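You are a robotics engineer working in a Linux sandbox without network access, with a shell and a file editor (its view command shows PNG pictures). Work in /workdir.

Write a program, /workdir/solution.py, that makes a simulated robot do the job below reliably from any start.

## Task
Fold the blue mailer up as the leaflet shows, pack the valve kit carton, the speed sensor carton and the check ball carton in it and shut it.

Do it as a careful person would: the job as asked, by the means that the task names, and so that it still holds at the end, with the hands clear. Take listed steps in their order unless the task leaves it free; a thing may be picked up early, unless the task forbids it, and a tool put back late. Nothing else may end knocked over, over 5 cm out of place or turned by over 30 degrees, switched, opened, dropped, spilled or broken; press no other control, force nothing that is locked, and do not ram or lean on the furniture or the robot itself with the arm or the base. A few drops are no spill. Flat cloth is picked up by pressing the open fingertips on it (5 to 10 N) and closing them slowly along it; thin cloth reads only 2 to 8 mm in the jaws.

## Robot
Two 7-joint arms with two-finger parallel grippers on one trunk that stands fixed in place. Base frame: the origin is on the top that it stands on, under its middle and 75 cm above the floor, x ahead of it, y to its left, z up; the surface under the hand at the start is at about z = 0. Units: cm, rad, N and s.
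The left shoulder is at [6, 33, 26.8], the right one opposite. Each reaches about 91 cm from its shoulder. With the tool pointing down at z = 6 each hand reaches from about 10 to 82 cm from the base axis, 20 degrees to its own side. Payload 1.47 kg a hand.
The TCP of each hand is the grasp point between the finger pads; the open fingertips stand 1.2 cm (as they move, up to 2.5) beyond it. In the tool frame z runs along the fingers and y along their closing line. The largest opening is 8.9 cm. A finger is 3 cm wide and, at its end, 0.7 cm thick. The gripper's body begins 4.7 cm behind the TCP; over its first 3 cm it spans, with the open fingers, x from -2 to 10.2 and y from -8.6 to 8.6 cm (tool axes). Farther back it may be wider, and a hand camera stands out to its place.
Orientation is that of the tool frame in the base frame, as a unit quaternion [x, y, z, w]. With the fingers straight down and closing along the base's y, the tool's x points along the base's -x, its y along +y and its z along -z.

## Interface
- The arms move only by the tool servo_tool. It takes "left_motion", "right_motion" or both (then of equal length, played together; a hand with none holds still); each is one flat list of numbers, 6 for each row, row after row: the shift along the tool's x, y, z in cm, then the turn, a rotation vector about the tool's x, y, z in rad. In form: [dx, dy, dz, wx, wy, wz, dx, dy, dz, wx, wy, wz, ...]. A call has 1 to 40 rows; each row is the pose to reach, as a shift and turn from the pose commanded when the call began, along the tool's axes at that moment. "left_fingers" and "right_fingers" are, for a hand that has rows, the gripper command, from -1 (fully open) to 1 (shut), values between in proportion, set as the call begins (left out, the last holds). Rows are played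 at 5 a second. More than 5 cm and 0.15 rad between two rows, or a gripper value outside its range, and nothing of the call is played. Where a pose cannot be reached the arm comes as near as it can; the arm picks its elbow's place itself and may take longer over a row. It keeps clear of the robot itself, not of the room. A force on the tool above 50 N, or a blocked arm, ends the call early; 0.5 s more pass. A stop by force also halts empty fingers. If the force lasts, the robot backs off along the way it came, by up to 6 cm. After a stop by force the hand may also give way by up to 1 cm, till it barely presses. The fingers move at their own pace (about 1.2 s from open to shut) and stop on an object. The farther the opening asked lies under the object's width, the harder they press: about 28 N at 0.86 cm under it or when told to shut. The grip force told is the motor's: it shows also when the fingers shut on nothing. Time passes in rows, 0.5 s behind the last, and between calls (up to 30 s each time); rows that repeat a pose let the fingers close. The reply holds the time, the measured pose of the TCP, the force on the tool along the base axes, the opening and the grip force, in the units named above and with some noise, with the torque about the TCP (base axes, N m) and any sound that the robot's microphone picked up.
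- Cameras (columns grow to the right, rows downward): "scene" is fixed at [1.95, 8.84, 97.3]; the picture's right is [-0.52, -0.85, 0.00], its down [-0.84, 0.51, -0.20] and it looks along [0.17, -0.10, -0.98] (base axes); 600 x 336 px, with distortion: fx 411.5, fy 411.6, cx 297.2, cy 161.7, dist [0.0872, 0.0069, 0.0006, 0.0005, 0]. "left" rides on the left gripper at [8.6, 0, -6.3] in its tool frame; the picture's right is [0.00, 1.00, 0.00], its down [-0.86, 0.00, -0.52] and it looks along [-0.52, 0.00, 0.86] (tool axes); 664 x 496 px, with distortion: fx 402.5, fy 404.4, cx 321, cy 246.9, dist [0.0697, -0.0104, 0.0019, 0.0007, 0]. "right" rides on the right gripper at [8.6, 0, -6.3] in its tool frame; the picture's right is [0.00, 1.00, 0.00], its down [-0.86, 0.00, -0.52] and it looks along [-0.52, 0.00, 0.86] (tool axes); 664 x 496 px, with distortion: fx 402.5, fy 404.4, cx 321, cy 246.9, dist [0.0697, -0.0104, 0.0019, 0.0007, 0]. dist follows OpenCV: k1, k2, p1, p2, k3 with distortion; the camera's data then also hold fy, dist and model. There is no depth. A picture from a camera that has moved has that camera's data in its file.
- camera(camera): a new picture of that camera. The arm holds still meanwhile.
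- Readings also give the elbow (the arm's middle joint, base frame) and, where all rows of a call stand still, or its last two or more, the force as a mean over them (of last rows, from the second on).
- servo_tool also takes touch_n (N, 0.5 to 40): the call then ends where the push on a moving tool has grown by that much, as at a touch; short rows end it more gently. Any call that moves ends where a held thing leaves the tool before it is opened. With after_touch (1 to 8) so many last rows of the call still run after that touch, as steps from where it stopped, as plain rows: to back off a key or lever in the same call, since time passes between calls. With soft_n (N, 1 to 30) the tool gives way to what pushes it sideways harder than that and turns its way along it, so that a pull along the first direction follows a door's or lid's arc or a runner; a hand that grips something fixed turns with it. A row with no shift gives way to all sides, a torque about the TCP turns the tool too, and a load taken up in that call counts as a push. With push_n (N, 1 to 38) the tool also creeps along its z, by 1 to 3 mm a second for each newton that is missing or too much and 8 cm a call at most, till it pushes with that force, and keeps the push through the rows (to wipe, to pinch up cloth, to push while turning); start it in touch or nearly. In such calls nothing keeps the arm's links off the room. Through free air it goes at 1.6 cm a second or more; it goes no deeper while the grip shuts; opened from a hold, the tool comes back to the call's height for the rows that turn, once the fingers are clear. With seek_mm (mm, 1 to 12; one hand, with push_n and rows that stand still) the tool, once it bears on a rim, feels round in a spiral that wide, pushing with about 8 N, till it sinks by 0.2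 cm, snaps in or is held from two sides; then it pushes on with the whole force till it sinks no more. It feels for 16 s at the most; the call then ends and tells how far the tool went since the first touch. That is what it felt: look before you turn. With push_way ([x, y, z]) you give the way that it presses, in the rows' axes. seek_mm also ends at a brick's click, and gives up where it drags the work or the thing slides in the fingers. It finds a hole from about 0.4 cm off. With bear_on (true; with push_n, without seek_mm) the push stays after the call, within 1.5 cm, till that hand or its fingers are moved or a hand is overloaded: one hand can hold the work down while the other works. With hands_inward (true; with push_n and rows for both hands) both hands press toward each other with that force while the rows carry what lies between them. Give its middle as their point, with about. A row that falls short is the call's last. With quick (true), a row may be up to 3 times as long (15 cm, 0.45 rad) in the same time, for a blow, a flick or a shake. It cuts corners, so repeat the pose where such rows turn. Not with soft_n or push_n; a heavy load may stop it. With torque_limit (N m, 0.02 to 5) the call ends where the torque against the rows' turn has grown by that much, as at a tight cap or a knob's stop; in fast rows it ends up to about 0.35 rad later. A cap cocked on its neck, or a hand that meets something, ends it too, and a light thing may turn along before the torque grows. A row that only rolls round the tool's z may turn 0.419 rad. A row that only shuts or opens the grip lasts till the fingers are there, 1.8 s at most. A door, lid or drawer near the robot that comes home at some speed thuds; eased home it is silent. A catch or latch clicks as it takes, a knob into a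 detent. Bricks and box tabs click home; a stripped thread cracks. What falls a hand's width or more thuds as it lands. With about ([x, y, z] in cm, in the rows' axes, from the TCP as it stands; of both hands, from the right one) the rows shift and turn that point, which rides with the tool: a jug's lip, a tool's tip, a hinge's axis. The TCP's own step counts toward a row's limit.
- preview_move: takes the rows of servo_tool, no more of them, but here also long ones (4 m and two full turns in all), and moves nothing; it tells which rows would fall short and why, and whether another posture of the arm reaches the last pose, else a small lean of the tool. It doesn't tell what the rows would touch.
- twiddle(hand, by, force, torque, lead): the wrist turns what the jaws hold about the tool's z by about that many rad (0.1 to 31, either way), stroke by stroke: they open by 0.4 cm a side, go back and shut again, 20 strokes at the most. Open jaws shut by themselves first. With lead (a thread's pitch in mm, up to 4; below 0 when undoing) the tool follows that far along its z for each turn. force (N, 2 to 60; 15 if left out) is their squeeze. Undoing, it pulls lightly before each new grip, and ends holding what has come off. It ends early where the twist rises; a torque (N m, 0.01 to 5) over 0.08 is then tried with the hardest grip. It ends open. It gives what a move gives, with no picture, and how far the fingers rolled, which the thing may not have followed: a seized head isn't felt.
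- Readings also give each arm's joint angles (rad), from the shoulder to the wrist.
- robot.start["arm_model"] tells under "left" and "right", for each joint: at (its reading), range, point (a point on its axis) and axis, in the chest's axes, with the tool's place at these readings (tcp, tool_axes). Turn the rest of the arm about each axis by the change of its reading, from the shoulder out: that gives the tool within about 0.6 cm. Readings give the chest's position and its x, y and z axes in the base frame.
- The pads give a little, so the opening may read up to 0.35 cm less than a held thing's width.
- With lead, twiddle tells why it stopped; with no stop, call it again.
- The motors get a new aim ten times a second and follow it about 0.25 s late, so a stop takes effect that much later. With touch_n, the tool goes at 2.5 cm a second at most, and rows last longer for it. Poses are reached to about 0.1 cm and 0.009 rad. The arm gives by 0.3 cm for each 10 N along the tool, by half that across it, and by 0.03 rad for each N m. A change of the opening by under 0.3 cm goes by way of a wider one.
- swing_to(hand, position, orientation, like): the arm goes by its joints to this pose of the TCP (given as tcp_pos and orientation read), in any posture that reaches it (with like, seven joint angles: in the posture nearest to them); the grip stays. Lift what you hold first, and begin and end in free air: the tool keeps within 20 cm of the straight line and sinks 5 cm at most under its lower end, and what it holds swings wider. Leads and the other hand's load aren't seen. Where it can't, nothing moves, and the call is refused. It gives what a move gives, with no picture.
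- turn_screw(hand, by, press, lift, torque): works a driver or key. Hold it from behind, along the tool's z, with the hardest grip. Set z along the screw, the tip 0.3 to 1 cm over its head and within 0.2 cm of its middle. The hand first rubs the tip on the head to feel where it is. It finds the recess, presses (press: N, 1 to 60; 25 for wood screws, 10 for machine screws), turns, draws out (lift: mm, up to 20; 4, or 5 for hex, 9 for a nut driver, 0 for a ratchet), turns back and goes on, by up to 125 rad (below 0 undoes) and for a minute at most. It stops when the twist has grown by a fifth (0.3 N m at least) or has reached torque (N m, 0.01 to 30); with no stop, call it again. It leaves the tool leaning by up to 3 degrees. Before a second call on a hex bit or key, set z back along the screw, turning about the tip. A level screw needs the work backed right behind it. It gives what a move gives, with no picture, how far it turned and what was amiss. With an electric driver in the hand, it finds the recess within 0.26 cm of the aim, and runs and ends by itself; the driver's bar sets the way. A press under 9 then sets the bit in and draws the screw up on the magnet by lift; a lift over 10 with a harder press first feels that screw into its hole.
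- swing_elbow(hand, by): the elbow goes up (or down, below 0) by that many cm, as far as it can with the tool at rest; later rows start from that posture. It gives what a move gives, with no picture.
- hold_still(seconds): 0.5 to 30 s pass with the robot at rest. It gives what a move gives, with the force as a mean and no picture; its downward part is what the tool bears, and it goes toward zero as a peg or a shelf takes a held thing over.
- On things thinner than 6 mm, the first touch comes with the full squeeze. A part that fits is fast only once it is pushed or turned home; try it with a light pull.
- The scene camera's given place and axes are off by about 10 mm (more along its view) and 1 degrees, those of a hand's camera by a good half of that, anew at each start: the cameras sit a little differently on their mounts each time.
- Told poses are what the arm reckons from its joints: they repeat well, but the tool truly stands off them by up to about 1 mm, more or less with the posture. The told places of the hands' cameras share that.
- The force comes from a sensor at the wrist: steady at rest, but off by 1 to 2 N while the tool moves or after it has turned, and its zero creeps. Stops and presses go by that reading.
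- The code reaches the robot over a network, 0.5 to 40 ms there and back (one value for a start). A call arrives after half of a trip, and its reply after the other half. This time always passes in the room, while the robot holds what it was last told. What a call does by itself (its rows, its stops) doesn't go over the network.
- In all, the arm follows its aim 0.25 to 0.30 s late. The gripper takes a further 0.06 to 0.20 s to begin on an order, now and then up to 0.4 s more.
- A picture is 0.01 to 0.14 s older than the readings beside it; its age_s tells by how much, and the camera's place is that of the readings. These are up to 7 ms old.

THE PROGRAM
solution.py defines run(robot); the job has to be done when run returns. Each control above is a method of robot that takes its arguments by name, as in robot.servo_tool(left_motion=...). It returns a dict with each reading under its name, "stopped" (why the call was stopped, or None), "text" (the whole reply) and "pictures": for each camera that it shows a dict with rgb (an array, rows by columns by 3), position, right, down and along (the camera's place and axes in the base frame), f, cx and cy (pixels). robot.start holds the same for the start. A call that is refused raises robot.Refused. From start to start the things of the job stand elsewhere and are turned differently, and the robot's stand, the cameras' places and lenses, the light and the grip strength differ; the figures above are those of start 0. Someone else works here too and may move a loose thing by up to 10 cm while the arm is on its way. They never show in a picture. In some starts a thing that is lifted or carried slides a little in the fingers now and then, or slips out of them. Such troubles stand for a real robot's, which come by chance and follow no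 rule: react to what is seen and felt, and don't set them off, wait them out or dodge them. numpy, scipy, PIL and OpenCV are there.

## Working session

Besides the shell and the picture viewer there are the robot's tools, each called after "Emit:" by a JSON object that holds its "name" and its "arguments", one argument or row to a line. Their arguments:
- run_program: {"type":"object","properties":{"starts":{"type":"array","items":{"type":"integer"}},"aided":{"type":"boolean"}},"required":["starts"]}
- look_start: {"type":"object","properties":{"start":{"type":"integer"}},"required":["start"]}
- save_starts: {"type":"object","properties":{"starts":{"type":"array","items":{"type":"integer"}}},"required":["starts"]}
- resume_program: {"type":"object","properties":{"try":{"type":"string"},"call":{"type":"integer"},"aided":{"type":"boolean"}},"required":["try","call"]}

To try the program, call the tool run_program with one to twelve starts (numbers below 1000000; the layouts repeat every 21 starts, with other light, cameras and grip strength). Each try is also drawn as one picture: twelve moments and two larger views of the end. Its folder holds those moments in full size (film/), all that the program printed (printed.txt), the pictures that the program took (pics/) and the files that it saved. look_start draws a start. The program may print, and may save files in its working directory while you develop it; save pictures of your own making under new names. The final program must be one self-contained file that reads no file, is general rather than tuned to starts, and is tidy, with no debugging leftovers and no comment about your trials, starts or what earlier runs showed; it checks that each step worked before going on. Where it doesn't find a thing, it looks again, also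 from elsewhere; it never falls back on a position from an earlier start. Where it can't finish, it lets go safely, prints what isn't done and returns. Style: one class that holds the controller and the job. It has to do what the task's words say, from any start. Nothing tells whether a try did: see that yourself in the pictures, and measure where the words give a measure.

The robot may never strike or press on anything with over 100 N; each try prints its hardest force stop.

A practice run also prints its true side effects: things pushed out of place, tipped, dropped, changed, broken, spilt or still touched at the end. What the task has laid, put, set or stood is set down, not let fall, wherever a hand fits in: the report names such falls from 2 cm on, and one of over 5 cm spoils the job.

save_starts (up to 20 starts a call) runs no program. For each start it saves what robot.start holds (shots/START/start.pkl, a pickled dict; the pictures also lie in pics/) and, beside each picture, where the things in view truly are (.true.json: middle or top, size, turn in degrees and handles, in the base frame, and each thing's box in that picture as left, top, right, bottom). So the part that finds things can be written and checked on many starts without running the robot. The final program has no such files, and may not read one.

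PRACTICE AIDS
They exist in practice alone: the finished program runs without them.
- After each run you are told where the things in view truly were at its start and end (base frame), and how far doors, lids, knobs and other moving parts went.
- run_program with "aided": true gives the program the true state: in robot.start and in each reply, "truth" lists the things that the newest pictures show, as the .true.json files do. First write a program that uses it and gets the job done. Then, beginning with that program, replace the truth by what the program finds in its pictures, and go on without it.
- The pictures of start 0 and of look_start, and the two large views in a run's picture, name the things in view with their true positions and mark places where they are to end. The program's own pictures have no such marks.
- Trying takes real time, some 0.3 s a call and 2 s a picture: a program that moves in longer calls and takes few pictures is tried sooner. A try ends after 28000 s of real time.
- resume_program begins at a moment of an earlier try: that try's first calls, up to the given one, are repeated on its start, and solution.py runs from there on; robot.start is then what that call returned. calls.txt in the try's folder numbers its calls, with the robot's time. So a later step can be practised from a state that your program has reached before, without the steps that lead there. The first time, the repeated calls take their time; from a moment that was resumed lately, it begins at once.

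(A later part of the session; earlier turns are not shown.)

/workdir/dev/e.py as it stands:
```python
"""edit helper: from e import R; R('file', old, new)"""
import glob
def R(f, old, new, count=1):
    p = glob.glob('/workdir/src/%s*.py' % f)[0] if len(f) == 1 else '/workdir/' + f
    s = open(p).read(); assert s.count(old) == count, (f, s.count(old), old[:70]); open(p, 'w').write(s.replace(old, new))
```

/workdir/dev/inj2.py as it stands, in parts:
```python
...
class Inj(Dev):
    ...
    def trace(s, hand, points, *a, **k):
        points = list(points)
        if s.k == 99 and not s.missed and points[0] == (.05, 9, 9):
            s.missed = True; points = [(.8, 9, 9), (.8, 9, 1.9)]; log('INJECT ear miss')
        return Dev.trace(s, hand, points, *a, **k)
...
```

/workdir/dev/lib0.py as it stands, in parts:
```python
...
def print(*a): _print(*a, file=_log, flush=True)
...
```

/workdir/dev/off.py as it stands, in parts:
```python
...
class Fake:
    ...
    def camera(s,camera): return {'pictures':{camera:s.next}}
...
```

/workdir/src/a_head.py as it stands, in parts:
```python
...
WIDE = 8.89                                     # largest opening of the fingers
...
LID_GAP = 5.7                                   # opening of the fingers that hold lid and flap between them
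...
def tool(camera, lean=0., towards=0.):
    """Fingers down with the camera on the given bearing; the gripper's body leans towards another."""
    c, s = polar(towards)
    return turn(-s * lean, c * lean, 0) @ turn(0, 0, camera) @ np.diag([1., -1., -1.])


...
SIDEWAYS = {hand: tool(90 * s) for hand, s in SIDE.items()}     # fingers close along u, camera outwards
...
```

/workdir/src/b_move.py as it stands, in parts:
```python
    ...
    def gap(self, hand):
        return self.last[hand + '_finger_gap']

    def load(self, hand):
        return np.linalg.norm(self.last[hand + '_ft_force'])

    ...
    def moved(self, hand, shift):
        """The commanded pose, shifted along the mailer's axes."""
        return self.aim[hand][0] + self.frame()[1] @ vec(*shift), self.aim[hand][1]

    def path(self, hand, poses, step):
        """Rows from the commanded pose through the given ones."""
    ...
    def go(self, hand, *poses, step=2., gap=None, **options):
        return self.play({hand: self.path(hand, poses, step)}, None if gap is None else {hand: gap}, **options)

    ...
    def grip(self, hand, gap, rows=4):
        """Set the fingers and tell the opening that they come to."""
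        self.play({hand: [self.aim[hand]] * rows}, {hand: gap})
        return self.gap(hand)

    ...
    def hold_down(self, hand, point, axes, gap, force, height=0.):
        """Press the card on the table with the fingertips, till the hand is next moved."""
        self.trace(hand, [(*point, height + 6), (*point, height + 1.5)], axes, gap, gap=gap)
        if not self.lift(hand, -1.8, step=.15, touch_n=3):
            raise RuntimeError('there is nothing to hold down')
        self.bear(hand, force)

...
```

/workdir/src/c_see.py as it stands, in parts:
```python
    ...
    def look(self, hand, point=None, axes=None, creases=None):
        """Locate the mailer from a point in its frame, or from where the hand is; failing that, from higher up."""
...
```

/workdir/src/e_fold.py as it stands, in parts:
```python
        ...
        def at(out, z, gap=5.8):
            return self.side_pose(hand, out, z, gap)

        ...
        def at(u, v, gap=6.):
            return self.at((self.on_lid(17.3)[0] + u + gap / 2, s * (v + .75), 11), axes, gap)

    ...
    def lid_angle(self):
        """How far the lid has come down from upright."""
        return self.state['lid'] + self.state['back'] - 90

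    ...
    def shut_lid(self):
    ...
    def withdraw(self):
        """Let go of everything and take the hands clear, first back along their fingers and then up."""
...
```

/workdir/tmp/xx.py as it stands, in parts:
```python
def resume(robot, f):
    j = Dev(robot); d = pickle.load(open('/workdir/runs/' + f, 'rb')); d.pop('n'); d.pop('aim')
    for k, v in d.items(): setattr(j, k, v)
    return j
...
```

```bash
cd /workdir; grep -E "=====|LEFT" runs/106_start155/log.txt | cut -c1-110 | tail -22; awk '$1=="====="{on=($2==14)} on' runs/106_start155/log.txt | grep -v holder | cut -c1-150 | sed -n 1,36p; cat dev/x.py | head -30
```

```text
===== 0 find the things call 0 t 0.0 00:32:31
===== 1 lay the blank out call 9 t 17.8 00:33:00
===== 2 lift the flap call 43 t 85.3 00:34:13
===== 3 break the creases call 60 t 124.7 00:34:59
===== 4 fold the front wall call 94 t 193.0 00:36:49
===== 4 fold the front wall call 113 t 239.8 00:37:39
===== 5 fold the back wall call 129 t 274.8 00:38:29
===== 6 fold the left ears call 138 t 301.9 00:39:13
===== 7 fold the right ears call 157 t 337.6 00:40:12
===== 8 fold the right side wall call 178 t 377.3 00:41:13
===== 9 fold the left side wall call 227 t 465.2 00:43:16
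===== 10 pack the valve kit carton call 263 t 546.6 00:44:57
===== 11 pack the speed sensor carton call 286 t 603.0 00:45:42
===== 12 pack the check ball carton call 319 t 667.5 00:46:45
===== 13 fold the wings and the flap call 332 t 694.5 00:47:11
===== 14 shut the lid call 377 t 779.0 00:49:14
===== 14 shut the lid call 394 t 822.0 00:49:55
===== 14 shut the lid call 377 t 779.0 00:49:14
  378 shut_lid:1505<attempt:1570 r [  0.01 -14.03  13.96] F [0. 0. 0.] g 5.98   
  379 trace:316<hold_down:320 r [  0.06 -10.32   7.44] F [0. 0. 0.] g 5.98   
  380 lift:258<hold_down:321 r [  0.16 -10.37   6.37] F [-0. -1.  1.] g 6.05   stopped in row 10 (right hand): TOUCH was asked; the commanded pose now
INJECT in ['lift', 'hold_down', 'shut_lid']
!!!!! RuntimeError('INJECT') 
  381 grip:250<withdraw:1549 r [  0.16 -10.43   6.6 ] F [ 0. -0.  0.] g 7.04   
  382 withdraw:1551<regroup:1555 r [  0.03 -12.95  26.27] F [-0. -0.  0.] g 7.04   
  383 grip:250<withdraw:1549 l [ 3.78 -0.22 16.5 ] F [-0.  0.  2.] g 5.64   
  384 withdraw:1551<regroup:1555 l [ 3.81 -0.19 25.76] F [ 0.  0. -0.] g 5.64   
  385 travel:280<swing_home:298 r [  6.77 -30.34  30.19] F [ 1. -1.  0.] g 7.04  J[ 0.2 -0.8 -0.   2.4 -0.   1.5  0.1] 
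  386 settle_posture:292<swing_home:299 r [  7.68 -24.27  30.15] F [ 1. -0.  0.] g 7.04  J[ 0.3 -0.7  0.   2.4  0.   1.5  0.3] 
  387 travel:280<stand_by:785 r [  5.83 -30.4   24.17] F [ 0.  1. -0.] g 7.04  J[-0.2 -0.9  0.2  2.6  0.2  1.4  1.5] 
  388 travel:280<swing_home:298 l [ 5.88 29.63 29.75] F [-1.  0. -1.] g 5.64  J[ 0.2 -0.8 -0.1  2.4 -0.   1.5  0.2] 
  389 settle_posture:292<swing_home:299 l [ 6.93 23.62 29.86] F [-0. -0. -1.] g 5.64  J[ 0.3 -0.7  0.   2.4  0.   1.5  0.3] 
  390 travel:280<stand_by:785 l [ 4.86 29.63 23.74] F [0. 0. 0.] g 5.64  J[-0.2 -0.9  0.2  2.6  0.2  1.4  1.5] 
* 392 locate OK [223   7] [24.56  0.41 -0.32] err [-0.14  0.16] front 93, back 90?, lid 93, flap 100/57, Lfe 90/90?, Lbe 90?, Lwing 96/94?, Louter 90/
  393 travel:280<regroup:1561 l [ 3.99 -0.24 25.91] F [ 0.  0. -0.] g 5.64  J[-0.1 -0.5  0.9  2.2  0.4  1.3  2.2] 
  394 travel:280<regroup:1561 r [  0.4  -22.21  26.11] F [1. 0. 0.] g 7.04  J[-0.  -1.   0.4  2.6  0.3  1.5  1.7] 
===== 14 shut the lid call 394 t 822.0 00:49:55
  395 look:600<look_at_lid:1500 l [-2.97 10.99 21.27] F [0. 0. 0.] g 5.64  J[ 0.2 -0.9  0.6  2.6  0.5  1.4  2. ] 
* 396 locate OK [75  2] [24.74  0.13  0.02] err [ 0.   -0.13] front 93/90?, back 91/90?, lid 1/2?, flap 57/57, Lfe 90/90?, Lbe 90?, Lwing 95/94, Loute
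  397 shut_lid:1505<attempt:1570 r [  0.02 -14.22  14.19] F [-0. -0. -0.] g 7.04   
  398 trace:316<hold_down:320 r [  0.03 -10.41   7.41] F [-0.  0.  1.] g 6.05   
  399 lift:258<hold_down:321 r [  0.08 -10.44   6.26] F [-0. -0.  1.] g 6.05   stopped in row 10 (right hand): TOUCH was asked; the commanded pose now
  400 push:255<bear:327 r [  0.16 -10.31   6.19] F [-3. -4. 15.] g 6.19   
  401 tuck_flap:1481<shut_lid:1507 l [ 2.5  -0.01 26.41] F [ 0. -0. -0.] g 5.64   
  402 tuck_flap:1482<shut_lid:1507 l [ 2.73 -0.01 14.86] F [ 0.  0. -1.] g 5.64   
  403 tuck_flap:1483<shut_lid:1507 l [ 0.14 -0.28 11.74] F [ 5.  9. 25.] g 7.17 ERR 1.6/3 J[-0.04 -0.41  1.11  2.52  0.45  0.82  2.3 ]  
  404 tuck_flap:1484<shut_lid:1507 l [-0.68 -0.21 10.1 ] F [10.  4. 10.] g 6.83   stopped in row 7 (left hand): TOUCH was asked; the commanded pose no
  405 grip:250<shut_lid:1512 l [-0.36 -0.13 11.15] F [-0.  0.  1.] g 8.87 ERR 0.7/4 J[ 0.01 -0.64  1.29  2.66  0.44  0.6   2.52]   left hand out of re
  406 grip:250<shut_lid:1512 l [-1.84 -0.36  9.96] F [1. 0. 1.] g 8.87 ERR 1.2/0 J[ 0.01 -0.58  1.3   2.65  0.46  0.61  2.49]  
  407 shut_lid:1514<attempt:1570 l [-1.86  1.67 22.92] F [-0. -0.  1.] g 8.87   
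  408 shut_lid:1515<attempt:1570 r [  0.06 -10.43   7.45] F [-0. -0.  0.] g 5.95   stopped in row 3 (right hand): the held thing left the tool; the co
  409 shut_lid:1515<attempt:1570 r [ -0.13 -22.05  17.36] F [ 0. -0.  0.] g 5.95   
  410 look:600<look_at_lid:1500 l [-3.   11.   22.12] F [-0. -0. -0.] g 8.87  J[ 0.3 -0.9  0.5  2.6  0.4  1.3  2.1] 
import os
def ticket():
    for k in range(100):
        try: os.mkdir('/workdir/tmp/ticket/%d' % k); return k
        except FileExistsError: pass
def run(robot):
    j = resume(robot, '098_start135/s187.pkl'); j.peek=(); k = ticket()
    def peek(tag):
        out = {}
        for cam in ('scene', 'right'):
            j.robot.camera(camera=cam); out.update({n: j.robot.T[n] for n in j.robot.fresh})
        log('PEEK', tag, ' '.join('%s %.1f' % (_ab(n), out[n]['now']) for n in ('front', 'back', 'right outer', 'right strip', 'right inner') if n in out))
    pull = (0, .2)[k % 2]; j.state['y'] += (0, .06, -.06, .1)[k // 2 % 4]
    if pull: j.lift('left', -pull, step=.1)
    peek('pull %.1f' % pull)
    grip, lift = j.grip, j.lift
    def g(hand, gap, rows=4):
        r = grip(hand, gap, rows)
        if rows in (6, 4, 2): peek('grip %.1f' % gap)
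        return r
    def l(hand, height, **kw):
        r = lift(hand, height, **kw)
        if height == 1.5:
            peek('pressed ' + j.heard)
            raise RuntimeError('done')
        return r
    j.grip, j.lift = g, l
    try: j.tuck_side('right')
    except RuntimeError as e: log(e)
```

```bash
cd /workdir && cat > dev/x.py <<'E'
def run(robot):
    j = resume(robot, '106_start155/step14.pkl'); j.peek=()
    import pickle as pk
    def peek(tag):
        out = {}
        for cam in ('scene', 'left'):
            j.robot.camera(camera=cam); out.update({n: j.robot.T[n] for n in j.robot.fresh})
        log('PEEK', j.robot.n, tag, ' '.join('%s %.1f' % (_ab(n), out[n]['now']) for n in ('back', 'lid', 'flap', 'left wing', 'right wing') if n in out))
    log(j.state)
    peek('start')
    j.go('right', j.at((0, -14, 14), tool(-90, 16, -90), 6), step=3)
    j.hold_down('right', (0, -10.35), tool(-90, 16, -90), 6, 15, 5.9)
    lid = j.on_lid_and_flap
    j.go('left', *(lid(angle, 0, 4.6, 106) for angle in range(5, 36, 5)), step=1)
    peek('35')
    j.grip('left', WIDE); j.state.update(lid=20., flap=63., back=90.)
    j.go('left', j.moved('left', (0, 0, 3)), j.moved('left', (0, 2, 13)))
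    j.look('left', (-3, 11, 21), SIDEWAYS['left'], {'lid': (0, 92), 'flap': (30, 110)})
    pk.dump({k: getattr(j, k) for k in ('state', 'cartons', 'packed', 'aim', 'locked')} | {'n': 0}, open('low.pkl', 'wb')); log('LOW', j.robot.n)
    angle = min(j.lid_angle(), 44)
    poses = [lid(angle, 0, flap=flap) for flap in np.linspace(max(j.state['flap'], 55), 110, 8)]
    j.go('left', (poses[0][0] + (0, 0, 6), poses[0][1]), gap=LID_GAP, step=3)
    for p in poses:
        j.go('left', p, step=1); peek('pose')
    for a in (25, 30, 35):
        j.go('left', lid(a, 0, flap=110), step=.5); peek('a%d' % a)
E
dev/xb; python3 - <<'E'
import pickle
d=pickle.load(open('/workdir/runs/106_start155/step14.pkl','rb')); print(d['n'], {k:round(float(v),1) for k,v in d['state'].items() if 'camera' not in k})
E
sed -n 375,379p runs/106_start155/calls.txt
```

```text
394 {'x': 24.6, 'y': 0.4, 'yaw': -0.3, 'front': 92.8, 'back': 90.0, 'lid': 93.1, 'flap': 100.0, 'left front ear': 90.0, 'left back ear': 90.0, 'left wing': 95.9, 'left outer': 90.0, 'left strip': 82.0, 'left inner': 98.0, 'right front ear': 90.0, 'right back ear': 90.0, 'right wing': 95.9, 'right outer': 90.0, 'right strip': 82.0, 'right inner': 98.0}
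375 778.2 s servo_tool
376 779.0 s servo_tool
377 779.1 s camera
378 780.8 s servo_tool
379 782.6 s servo_tool
```

```bash
cd /workdir && cat > dev/x.py <<'E'
def run(robot):
    j = resume(robot, '106_start155/step14.pkl'); j.peek=()
    def peek(tag):
        out = {}
        for cam in ('scene', 'left'):
            j.robot.camera(camera=cam); out.update({n: j.robot.T[n] for n in j.robot.fresh})
        log('PEEK', j.robot.n, tag, ' '.join('%s %.1f' % (_ab(n), out[n]['now']) for n in ('back', 'lid', 'flap', 'left wing', 'right wing') if n in out))
    j.go('right', j.at((0, -14, 14), tool(-90, 16, -90), 6), step=3)
    j.hold_down('right', (0, -10.35), tool(-90, 16, -90), 6, 15, 5.9)
    lid = j.on_lid_and_flap
    for k in range(2):
        j.look('left', (-3, 11, 21), SIDEWAYS['left'], {'lid': (0, 92), 'flap': (30, 110)})
        angle = min(j.lid_angle(), 44)
        poses = [lid(angle, 0, flap=flap) for flap in np.linspace(max(j.state['flap'], 55), 110, 8)]
        j.go('left', (poses[0][0] + (0, 0, 6), poses[0][1]), gap=LID_GAP, step=3)
        for p in poses:
            j.go('left', p, step=1); peek('pose')
        for a in range(int(angle) + 6, 45, 6):
            j.go('left', lid(a, 0, flap=110), step=.5); peek('a%d' % a)
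        j.grip('left', WIDE); j.state.update(lid=20., flap=63., back=90.)
        j.go('left', j.moved('left', (0, 0, 3)), j.moved('left', (0, 2, 13)))
E
dev/xb
```

```text
(no output)
```

Emit:
{"name": "resume_program", "arguments": {
  "try": "106_start155",
  "call": 394,
  "aided": true
}}

```text
start 155: the program ran to its end; ended at 874 s after 95 calls; force stops 0; side effects: parts mailer flap is still touched; parts mailer right roll is still touched; picture: runs/108_start155/film.png
truly, at the start (base frame, cm): blue mailer middle [5.9, -16.9, 0.2], turned -78.0 degrees; valve kit carton middle [25.3, 8.0, 0.9], turned 21.0 degrees; blue mailer inside top [6.3, -16.9, 0.3], turned -78.0 degrees; speed sensor carton middle [18.5, -43.2, 0.9], turned 104.0 degrees; check ball carton middle [28.2, -38.7, 0.8], turned -108.0 degrees; leaflet middle [49.6, -12.9, 13.3], turned -96.0 degrees; blue mailer tuck flap middle [30.3, -11.9, 0.2], turned to 0.0 degrees (shut 90.0, open 0.0); blue mailer lid middle [22.5, -13.5, 0.2], turned to 0.0 degrees (shut 90.0, open 0.0); blue mailer left lid wing middle [20.4, -3.2, 0.2], turned to 0.0 degrees (shut 90.0, open 0.0); blue mailer right lid wing middle [24.6, -23.8, 0.2], turned to 0.0 degrees (shut 90.0, open 0.0); blue mailer back wall middle [14.3, -15.2, 0.2], turned to -0.0 degrees (shut 90.0, open 0.0); blue mailer left back ear middle [11.8, -4.1, 0.2], turned to -0.0 degrees (shut 90.0, open 0.0); blue mailer right back ear middle [16.4, -26.4, 0.2], turned to -0.0 degrees (shut 90.0, open 0.0)
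truly, at the end (base frame, cm): blue mailer middle [24.6, 0.3, 0.2], turned -90.0 degrees; valve kit carton middle [24.9, 5.3, 1.2], turned -180.0 degrees; blue mailer inside top [25.0, 0.3, 0.3], turned -90.0 degrees; speed sensor carton middle [25.1, -4.5, 1.2], turned 0.0 degrees; check ball carton middle [25.0, 0.4, 1.1], turned 2.0 degrees; blue mailer right wall top middle [24.7, -8.6, 6.5], turned to 82.0 degrees (shut 90.0, open 0.0); blue mailer right lid wing middle [26.3, -7.6, 10.9], turned to 96.7 degrees (shut 90.0, open 0.0); blue mailer right outer wall middle [24.7, -9.0, 3.3], turned to 90.4 degrees (shut 90.0, open 0.0); blue mailer right inner wall middle [24.7, -8.3, 3.4], turned to 97.3 degrees (shut 90.0, open 0.0); blue mailer tuck flap middle [24.4, 0.3, 17.3], turned to 57.7 degrees (shut 90.0, open 0.0); blue mailer lid middle [28.5, 0.3, 11.5], turned to 14.4 degrees (shut 90.0, open 0.0); blue mailer front wall middle [19.2, 0.3, 3.3], turned to 89.9 degrees (shut 90.0, open 0.0); blue mailer back wall middle [30.0, 0.4, 3.3], turned to 91.2 degrees (shut 90.0, open 0.0); blue mailer left lid wing middle [26.2, 8.4, 10.9], turned to 94.4 degrees (shut 90.0, open 0.0); blue mailer left wall top middle [24.6, 9.4, 6.5], turned to 81.1 degrees (shut 90.0, open 0.0); blue mailer left inner wall middle [24.6, 9.0, 3.5], turned to 98.2 degrees (shut 90.0, open 0.0)
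truly, parts that move: blue mailer tuck flap turns from 90 (shut) to 0 (open) degrees: 0 at the start, -0.1 to 97.5 on the way, 57.7 at the end; blue mailer lid turns from 90 (shut) to 0 (open) degrees: 0 at the start, -0.9 to 22.5 on the way, 14.4 at the end; blue mailer left lid wing turns from 90 (shut) to 0 (open) degrees: 0 at the start, 0 to 172 on the way, 94.4 at the end; blue mailer right lid wing turns from 90 (shut) to 0 (open) degrees: 0 at the start, 0 to 172 on the way, 96.7 at the end; blue mailer back wall turns from 90 (shut) to 0 (open) degrees: -0 at the start, -0.1 to 148.8 on the way, 91.2 at the end; blue mailer left back ear turns from 90 (shut) to 0 (open) degrees: -0 at the start, -31.1 to 148.4 on the way, 89.5 at the end; blue mailer right back ear turns from 90 (shut) to 0 (open) degrees: -0 at the start, -31.1 to 146.5 on the way, 90 at the end; blue mailer right outer wall turns from 90 (shut) to 0 (open) degrees: 0 at the start, 0 to 90.4 on the way, 90.4 at the end
```

```bash
cd /workdir; grep -v holder runs/108_start155/log.txt | sed -E 's/ J\[.*//' | cut -c1-120; python3 - <<'E'
import glob, os, numpy as np
from PIL import Image, ImageDraw
ps=sorted(glob.glob('/workdir/runs/108_start155/pics/*_left.png'))
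print([os.path.basename(p)[:3] for p in ps])
ps=ps[-13:-1]
tiles=[]
for p in ps:
    im=Image.open(p).convert('RGB').resize((375,280)); ImageDraw.Draw(im).text((3,3),os.path.basename(p)[:-4],fill=(255,255,0)); tiles.append(np.array(im))
Image.fromarray(np.vstack([np.hstack(tiles[k:k+4]) for k in range(0,len(tiles),4)])).save('/workdir/tmp/sheet.png')
E
```

```text
  1  r [ -0.05 -14.08  14.3 ] F [ 0. -0.  0.] g 7.04   
  2 trace:316<hold_down:320 r [ -0.06 -10.3    7.44] F [ 0. -0.  0.] g 6.05   
  3 lift:258<hold_down:321 r [ -0.03 -10.27   6.4 ] F [-0. -0.  1.] g 6.05   stopped in row 9 (right hand): TOUCH was as
  4 push:255<bear:327 r [  0.06 -10.13   6.34] F [-1. -3. 13.] g 6.12   
  5 look:600 l [-3.02 11.02 21.26] F [ 0.  0. -0.] g 5.64 
* 6 locate OK [67  4] [24.78  0.07  0.17] err [ 0.12 -0.19] front 93/90?, back 91/90?, lid 2/2?, flap 56/57, Lfe 90?, Lb
  7  l [ 2.32 -0.   26.36] F [-0. -0.  0.] g 5.64   
  8  l [ 2.33  0.03 20.4 ] F [-0.  0.  0.] g 5.64   
PEEK 10 pose back 90.5 lid 1.5 flap 57.3 Lwing 94.5 Rwing 96.8
  11  l [ 2.42  0.03 19.43] F [ 0. -0.  0.] g 5.64   
PEEK 13 pose back 90.5 lid 1.5 flap 57.3 Lwing 94.5
  14  l [ 2.49  0.03 18.55] F [ 0. -0. -0.] g 5.64   
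PEEK 16 pose back 90.5 lid 1.5 flap 57.3 Lwing 94.5
  17  l [ 2.47  0.04 17.81] F [0. 0. 0.] g 5.64   
PEEK 19 pose back 90.5 lid 1.5 flap 57.3 Lwing 94.5
  20  l [ 2.46  0.   17.04] F [1. 0. 0.] g 5.64   
PEEK 22 pose back 90.5 lid 1.5 flap 57.3 Lwing 94.5
  23  l [ 2.52  0.08 16.36] F [-0.  0. -1.] g 5.64   
PEEK 25 pose back 90.5 lid 1.5 flap 57.3 Lwing 94.5
  26  l [ 2.53  0.06 15.62] F [ 0. -0.  0.] g 5.64   
PEEK 28 pose back 90.5 lid 1.5 flap 57.3 Lwing 94.5
  29  l [ 2.58  0.02 14.89] F [-0.  0. -0.] g 5.64   
PEEK 31 pose back 90.5 lid 1.5 flap 57.3 Lwing 94.5
  32  l [ 1.77  0.03 14.3 ] F [1. 1. 0.] g 5.64   
PEEK 34 a8 back 90.5 lid 5.4 flap 57.2 Lwing 94.5
  35  l [ 1.13  0.   13.73] F [3. 1. 4.] g 5.71   
PEEK 37 a14 back 91.2 lid 9.3 flap 48.3 Lwing 94.5
  38  l [ 0.56 -0.03 13.43] F [4. 2. 8.] g 5.92 ERR 0.5/1
PEEK 40 a20 back 91.2 lid 13.2 flap 44.9 Lwing 94.5
  41  l [ 0.31 -0.07 13.09] F [ 4.  6. 16.] g 6.15 ERR 0.9/2
PEEK 43 a26 back 91.2 lid 15.0 flap 46.5 Lwing 94.5
  44  l [ 0.05 -0.16 12.84] F [ 4.  9. 22.] g 6.39 ERR 1.2/2
PEEK 46 a32 back 91.2 lid 17.5 flap 45.8 Lwing 94.5
  47  l [-0.13 -0.21 12.6 ] F [ 1. 12. 30.] g 6.73 ERR 1.6/3
PEEK 49 a38 back 91.2 lid 19.6 flap 45.8 Lwing 94.5
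  50  l [-0.54 -0.3  12.07] F [-0. 10. 27.] g 7.34 ERR 1.4/3
PEEK 52 a44 back 91.2 lid 22.5 flap 47.5 Lwing 94.5 Rwing 96.8
  53 grip:250 l [-1.09 -0.01 11.32] F [ 1. -0.  0.] g 8.87   
  54  l [-1.11  2.04 24.31] F [ 1.  0. -0.] g 8.87   
  55 look:600 l [-3.04 11.   22.23] F [ 0.  0. -0.] g 8.87 
* 56 locate OK [68  0] [24.68  0.14  0.33] err [-0.   -0.16] front 93/90?, back 92/91?, lid 14/14?, flap 59/58, Lfe 90?,
  57  l [-0.65  0.06 24.3 ] F [1. 0. 0.] g 5.68   
  58  l [-0.61  0.08 18.27] F [-0. -0. -0.] g 5.68   
PEEK 60 pose back 91.2 lid 14.2 flap 57.8 Lwing 94.4
  61  l [-0.41  0.05 17.43] F [ 0.  0. -0.] g 5.68   
PEEK 63 pose back 91.2 lid 14.2 flap 57.8 Lwing 94.4
  64  l [-0.18  0.08 16.67] F [ 0. -0.  0.] g 5.68   
PEEK 66 pose back 91.2 lid 14.2 flap 58.0 Lwing 94.4
  67  l [ 0.08  0.07 16.13] F [ 0. -0.  0.] g 5.71   
PEEK 69 pose back 91.2 lid 12.8 flap 60.5 Lwing 94.4
  70  l [ 0.21  0.01 15.66] F [-1.  1.  4.] g 5.88   
PEEK 72 pose back 91.2 lid 12.4 flap 62.7 Lwing 94.4
  73  l [ 0.4  -0.02 15.11] F [-1.  1.  6.] g 5.98   
PEEK 75 pose back 91.2 lid 11.4 flap 66.9 Lwing 94.4
  76  l [ 0.67 -0.04 14.57] F [-0.  1.  9.] g 6.12 ERR 0.4/1
PEEK 78 pose back 91.2 lid 10.2 flap 71.6 Lwing 94.4
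  79  l [ 0.96 -0.04 14.05] F [ 1.  2. 10.] g 6.15 ERR 0.6/1
PEEK 81 pose back 91.2 lid 8.9 flap 76.6 Lwing 94.4
  82  l [ 0.54 -0.01 13.61] F [ 1.  4. 14.] g 6.36 ERR 0.7/2
PEEK 84 a21 back 91.2 lid 11.6 flap 77.6 Lwing 94.4
  85  l [ 0.25 -0.04 13.16] F [ 4.  7. 17.] g 6.53 ERR 0.9/2
PEEK 87 a27 back 91.2 lid 13.9 flap 79.3 Lwing 94.4
  88  l [-0.02 -0.07 12.74] F [ 3.  7. 22.] g 6.66 ERR 1.2/3
PEEK 90 a33 back 91.2 lid 16.3 flap 80.2 Lwing 94.4
  91  l [-0.25 -0.08 12.24] F [ 2.  9. 23.] g 6.94 ERR 1.2/3
PEEK 93 a39 back 91.2 lid 18.7 flap 81.8 Lwing 94.4
  94 grip:250 l [-0.84  0.1  11.77] F [ 1. -0.  0.] g 8.87   
  95  l [-0.89  2.06 24.75] F [ 0. -0. -0.] g 8.87   
['453', '457', '460', '463', '466', '469', '472', '475', '478', '481', '484', '487', '490', '493', '496', '499', '503', '507', '510', '513', '516', '519', '522', '525', '528', '531', '534', '537', '540']
```

View /workdir/tmp/sheet.png

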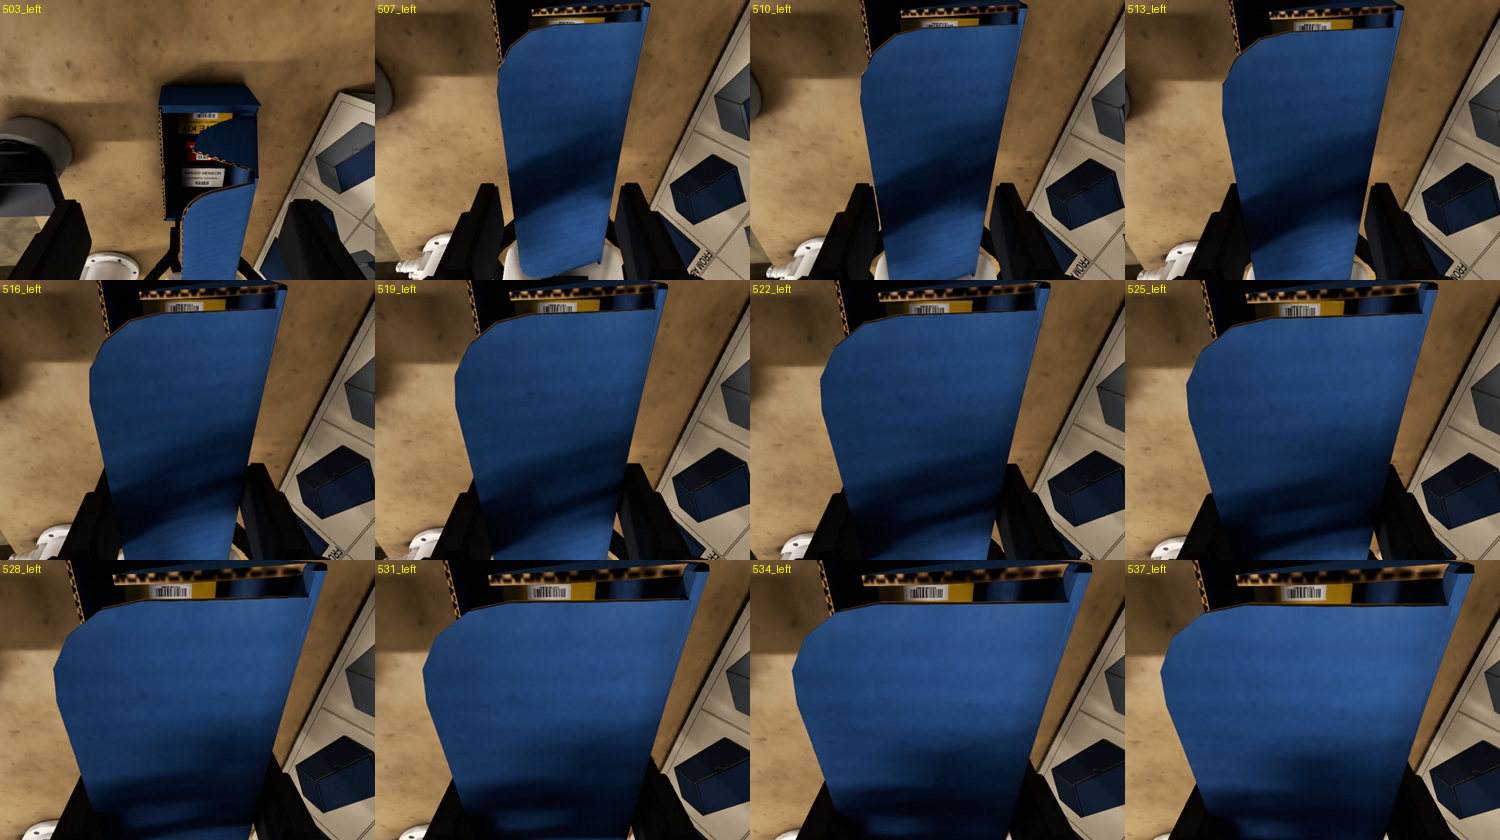

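```bash
cd /workdir && cat > tmp/ed51.py <<'E'
from e import R
R('e', '''        lid = self.on_lid_and_flap
        if in_hand:
            self.go('left', *(lid(angle, 0, 4.6, 106) for angle in range(5, 36, 5)), step=1)
            self.go('left', *(lid(angle, 0, flap=110) for angle in (35, 35, 40)), gap=LID_GAP)
        else:
            angle = min(self.lid_angle(), 44)
            poses = [lid(angle, 0, flap=flap) for flap in np.linspace(max(self.state['flap'], 55), 110, 8)]
            self.go('left', (poses[0][0] + (0, 0, 6), poses[0][1]), gap=LID_GAP, step=3)
            self.go('left', *poses, step=1)
        self.go('left', lid(44, 0, flap=115), step=.5)
        caught = self.go('left', *(lid(angle, angle - 45, flap=115) for angle in range(45, 64, 3)), step=.5, touch_n=7)
        return not caught and self.gap('left') < LID_GAP + .35
''', '''        def ease(gap, *poses):
            return not self.go('left', *poses, step=.5, touch_n=7) and self.gap('left') < gap + .35

        lid, start = self.on_lid_and_flap, 5 if in_hand else min(self.lid_angle(), 44)
        if not in_hand:
            poses = [lid(start, 0, FLAP_GAP, flap) for flap in np.linspace(max(self.state['flap'], 55), 106, 8)]
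            self.go('left', (poses[0][0] + (0, 0, 6), poses[0][1]), gap=FLAP_GAP, step=3)
            if not ease(FLAP_GAP, *poses):
                return False
        halfway = max(start, 35)
        self.go('left', *(lid(angle, 0, FLAP_GAP, 106) for angle in np.linspace(start, halfway, 7)), step=1)
        self.go('left', *(lid(angle, 0, flap=110) for angle in (halfway, halfway, 40)), gap=LID_GAP)
        return (ease(LID_GAP, lid(44, 0, flap=115))
                and ease(LID_GAP, *(lid(angle, angle - 45, flap=115) for angle in range(45, 64, 3))))
''')
R('a', '''LID_GAP = 5.7                                   # opening of the fingers that hold lid and flap between them
''', '''FLAP_GAP = 4.6                                  # opening at which one finger bends the flap and one backs the lid
LID_GAP = 5.7                                   # the same once the lid is half down
''')
R('e', '''self.trace(holder, waiting, SIDEWAYS[holder], 4.6, gap=4.6, step=3)''', '''self.trace(holder, waiting, SIDEWAYS[holder], FLAP_GAP, gap=FLAP_GAP, step=3)''')
R('e', '''self.trace(holder, waiting[::-1], SIDEWAYS[holder], 4.6, step=3)''', '''self.trace(holder, waiting[::-1], SIDEWAYS[holder], FLAP_GAP, step=3)''')
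R('e', '''np.linspace(0, 105, 6)), SIDEWAYS['left'], 4.6, step=3)''', '''np.linspace(0, 105, 6)), SIDEWAYS['left'], FLAP_GAP, step=3)''')
E
PYTHONPATH=dev python3 tmp/ed51.py
cat > dev/x.py <<'E'
def run(robot):
    j = resume(robot, '106_start155/step14.pkl'); j.peek=()
    def peek(tag):
        out = {}
        for cam in ('scene',):
            j.robot.camera(camera=cam); out.update({n: j.robot.T[n] for n in j.robot.fresh})
        log('PEEK', j.robot.n, tag, ' '.join('%s %.1f' % (_ab(n), out[n]['now']) for n in ('back', 'lid', 'flap', 'left wing', 'right wing') if n in out))
    go = j.go; plan = [2, 3, 4, 5, 6, 99]; cnt = [0]
    class Abort(Exception): pass
    def g(hand, *p, **k):
        r = go(hand, *p, **k); names = []; f = _sys._getframe(1)
        while f: names.append(f.f_code.co_name); f = f.f_back
        if 'tuck_flap' in names:
            cnt[0] += 1
            if cnt[0] > 1: peek('go%d' % cnt[0])
            if cnt[0] >= plan[0]: raise Abort()
        return r
    j.go = g
    tf = j.tuck_flap
    def t(in_hand):
        cnt[0] = 0
        try: r = tf(in_hand)
        except Abort: r = False; log('ABORT')
        plan.pop(0); log('TUCK', r); return r
    j.tuck_flap = t
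    for k in range(2):
        try: j.shut_lid(); break
        except RuntimeError as e: log(e)
    j.withdraw()
E
dev/xb
```

```text
(no output)
```

Emit:
{"name": "resume_program", "arguments": {
  "try": "106_start155",
  "call": 394,
  "aided": true
}}

```text
start 155: the program ran to its end; ended at 1001 s after 117 calls; force stops 0; side effects: none; picture: runs/109_start155/film.png
truly, at the start (base frame, cm): blue mailer middle [5.9, -16.9, 0.2], turned -78.0 degrees; valve kit carton middle [25.3, 8.0, 0.9], turned 21.0 degrees; blue mailer inside top [6.3, -16.9, 0.3], turned -78.0 degrees; speed sensor carton middle [18.5, -43.2, 0.9], turned 104.0 degrees; check ball carton middle [28.2, -38.7, 0.8], turned -108.0 degrees; leaflet middle [49.6, -12.9, 13.3], turned -96.0 degrees; blue mailer tuck flap middle [30.3, -11.9, 0.2], turned to 0.0 degrees (shut 90.0, open 0.0); blue mailer lid middle [22.5, -13.5, 0.2], turned to 0.0 degrees (shut 90.0, open 0.0); blue mailer left lid wing middle [20.4, -3.2, 0.2], turned to 0.0 degrees (shut 90.0, open 0.0); blue mailer right lid wing middle [24.6, -23.8, 0.2], turned to 0.0 degrees (shut 90.0, open 0.0); blue mailer back wall middle [14.3, -15.2, 0.2], turned to -0.0 degrees (shut 90.0, open 0.0); blue mailer left back ear middle [11.8, -4.1, 0.2], turned to -0.0 degrees (shut 90.0, open 0.0); blue mailer right back ear middle [16.4, -26.4, 0.2], turned to -0.0 degrees (shut 90.0, open 0.0)
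truly, at the end (base frame, cm): blue mailer middle [24.8, 0.5, 0.2], turned -90.0 degrees; blue mailer left wall top middle [24.8, 9.5, 6.5], turned to 81.2 degrees (shut 90.0, open 0.0); blue mailer left lid wing middle [24.9, 8.5, 3.9], turned to 94.4 degrees (shut 90.0, open 0.0); blue mailer lid middle [24.9, 0.5, 6.2], turned to 91.3 degrees (shut 90.0, open 0.0); blue mailer left inner wall middle [24.8, 9.1, 3.5], turned to 98.1 degrees (shut 90.0, open 0.0); blue mailer left front ear middle [21.8, 9.5, 3.2], turned to 89.5 degrees (shut 90.0, open 0.0); blue mailer left outer wall middle [24.8, 9.8, 3.3], turned to 89.6 degrees (shut 90.0, open 0.0); blue mailer right wall top middle [24.9, -8.6, 6.5], turned to 82.4 degrees (shut 90.0, open 0.0); blue mailer front wall middle [19.4, 0.5, 3.3], turned to 89.1 degrees (shut 90.0, open 0.0); blue mailer tuck flap middle [19.7, 0.5, 3.2], turned to 88.3 degrees (shut 90.0, open 0.0); blue mailer right outer wall middle [24.9, -8.9, 3.3], turned to 89.6 degrees (shut 90.0, open 0.0); blue mailer back wall middle [30.2, 0.5, 3.3], turned to 91.2 degrees (shut 90.0, open 0.0); blue mailer right lid wing middle [25.0, -7.5, 3.9], turned to 96.6 degrees (shut 90.0, open 0.0); blue mailer right inner wall middle [24.9, -8.2, 3.4], turned to 96.9 degrees (shut 90.0, open 0.0); blue mailer right front ear middle [21.8, -8.6, 3.2], turned to 89.5 degrees (shut 90.0, open 0.0); leaflet middle [49.6, -12.9, 13.3], turned -95.0 degrees
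truly, parts that move: blue mailer tuck flap turns from 90 (shut) to 0 (open) degrees: 0 at the start, 0 to 114.8 on the way, 88.3 at the end; blue mailer lid turns from 90 (shut) to 0 (open) degrees: 0 at the start, 0 to 91.3 on the way, 91.3 at the end; blue mailer left lid wing turns from 90 (shut) to 0 (open) degrees: 0 at the start, 0 to 94.5 on the way, 94.4 at the end; blue mailer right lid wing turns from 90 (shut) to 0 (open) degrees: 0 at the start, 0 to 96.8 on the way, 96.6 at the end; blue mailer back wall turns from 90 (shut) to 0 (open) degrees: -0 at the start, -0 to 91.2 on the way, 91.2 at the end; blue mailer left back ear turns from 90 (shut) to 0 (open) degrees: -0 at the start, -0 to -0 on the way, -0 at the end; blue mailer right back ear turns from 90 (shut) to 0 (open) degrees: -0 at the start, -0 to 90 on the way, 89.5 at the end; blue mailer right wall top turns from 90 (shut) to 0 (open) degrees: 81.9 at the start, 81.9 to 82.4 on the way, 82.4 at the end
```

```bash
cd /workdir; grep -v holder runs/109_start155/log.txt | grep -E "PEEK|TUCK|ABORT|locate|TOUCH|F \[" | grep -v -E " r \[|shut_lid:[0-9]+ l|look:" | sed -E 's/ J\[.*//; s/err .*front [^,]*,//; s/, Lfe.*//; s/ +/ /g; s/ Lwing.*//' | cut -c1-110
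```

```text
* 2 locate OK [76 1] [24.73 0.11 -0.08] back 91/90?, lid 1/2?, flap 57/57
 8 ease:1476<tuck_flap:1482 l [ 3.22 0.02 15.74] F [-1. 0. 3.] g 4.62 
PEEK 9 go2 back 90.5 lid 2.2 flap 104.4
ABORT
TUCK False
* 15 locate OK [76 9] [24.75 0.17 -0.05] back 91?, lid -1/0?, flap 59/59
 21 ease:1476<tuck_flap:1482 l [ 3.36 -0.01 15.82] F [-1. 1. 3.] g 4.62 
PEEK 22 go2 back 90.5 lid 2.3 flap 104.1
PEEK 24 go3 lid 30.8 flap 103.4
ABORT
TUCK False
* 30 locate FAILED [36 77] [24.75 0.17 -0.05] back 90?, lid 28/13, flap 63/60?
* 32 locate OK [110 0] [24.74 0.16 -0.14] back 92?, lid 12/13?, flap 62/60
 38 ease:1476<tuck_flap:1482 l [ 1.2 0.01 14.6 ] F [-2. -0. 2.] g 4.62 
PEEK 39 go2 back 91.1 lid 13.3 flap 103.7
PEEK 41 go3 back 91.2 lid 30.6 flap 103.4
PEEK 43 go4 back 91.2 lid 39.6 flap 106.9
ABORT
TUCK False
* 49 locate OK [100 0] [24.94 0.08 1.06] back 89?, lid 21/17?, flap 61/62
 55 ease:1476<tuck_flap:1482 l [ 0.41 0. 13.95] F [-2. -0. 2.] g 4.69 
PEEK 56 go2 back 91.2 lid 17.9 flap 104.9
PEEK 58 go3 back 91.2 lid 30.1 flap 105.9
PEEK 60 go4 back 91.2 lid 38.5 flap 110.5
 61 ease:1476<tuck_flap:1487 l [-0.88 -0.04 10.14] F [-2. -0. 3.] g 5.71 
PEEK 62 go5 back 91.2 lid 40.9 flap 114.8
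ABORT
TUCK False
* 68 locate OK [107 0] [24.86 0.2 0.4 ] back 91?, lid 21/19?, flap 65/65
 74 ease:1476<tuck_flap:1482 l [ 0.34 -0.03 13.79] F [-1. -1. 2.] g 4.59 
PEEK 75 go2 back 91.2 lid 19.7 flap 104.4
PEEK 77 go3 back 91.2 lid 31.0 flap 104.7
PEEK 79 go4 back 91.2 lid 38.4 flap 108.5
 80 ease:1476<tuck_flap:1487 l [-0.79 -0.03 10.19] F [-2. 1. 2.] g 5.71 
PEEK 81 go5 back 91.2 lid 40.8 flap 113.6
 82 ease:1476<tuck_flap:1488 l [-1.61 -0.03 8.01] F [ 0. -1. 2.] g 5.85 
PEEK 83 go6 back 91.2 lid 58.5 flap 114.2
ABORT
TUCK False
* 89 locate OK [108 3] [24.7 0.27 -0.36] back 92?, lid 28/29, flap 68/66
* 91 locate OK [108 2] [24.8 0.22 -0.21] back 92?, lid 28/29, flap 67/66
 97 ease:1476<tuck_flap:1482 l [-0.53 0. 12.84] F [-2. -1. 1.] g 4.62 
PEEK 98 go2 back 91.2 lid 28.9 flap 103.0
PEEK 100 go3 back 91.2 lid 32.8 flap 102.9
PEEK 102 go4 back 91.2 lid 41.7 flap 106.2
 103 ease:1476<tuck_flap:1487 l [-0.84 -0.03 10.07] F [-2. -0. 2.] g 5.71 
PEEK 104 go5 back 91.2 lid 44.8 flap 112.6
 105 ease:1476<tuck_flap:1488 l [-1.68 -0.03 7.91] F [-2. -2. 3.] g 5.75 
PEEK 106 go6 back 91.2 lid 60.7 flap 112.3
TUCK True
 108 lift:259<press_lid:1497 l [-2.42 0.02 6.55] F [-1. -0. 3.] g 5.71 stopped in row 8 (left hand): TOUCH was
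* 113 locate OK [117 1] [24.83 0.36 0.16] back 92?, lid 93/91, flap 89
 116 grip:251<withdraw:1552 l [-3. 10.86 21.46] F [-1. -0. 0.] g 6.63 
 117 withdraw:1554 l [-3. 10.87 26.08] F [-0. -1. -0.] g 6.63 
```

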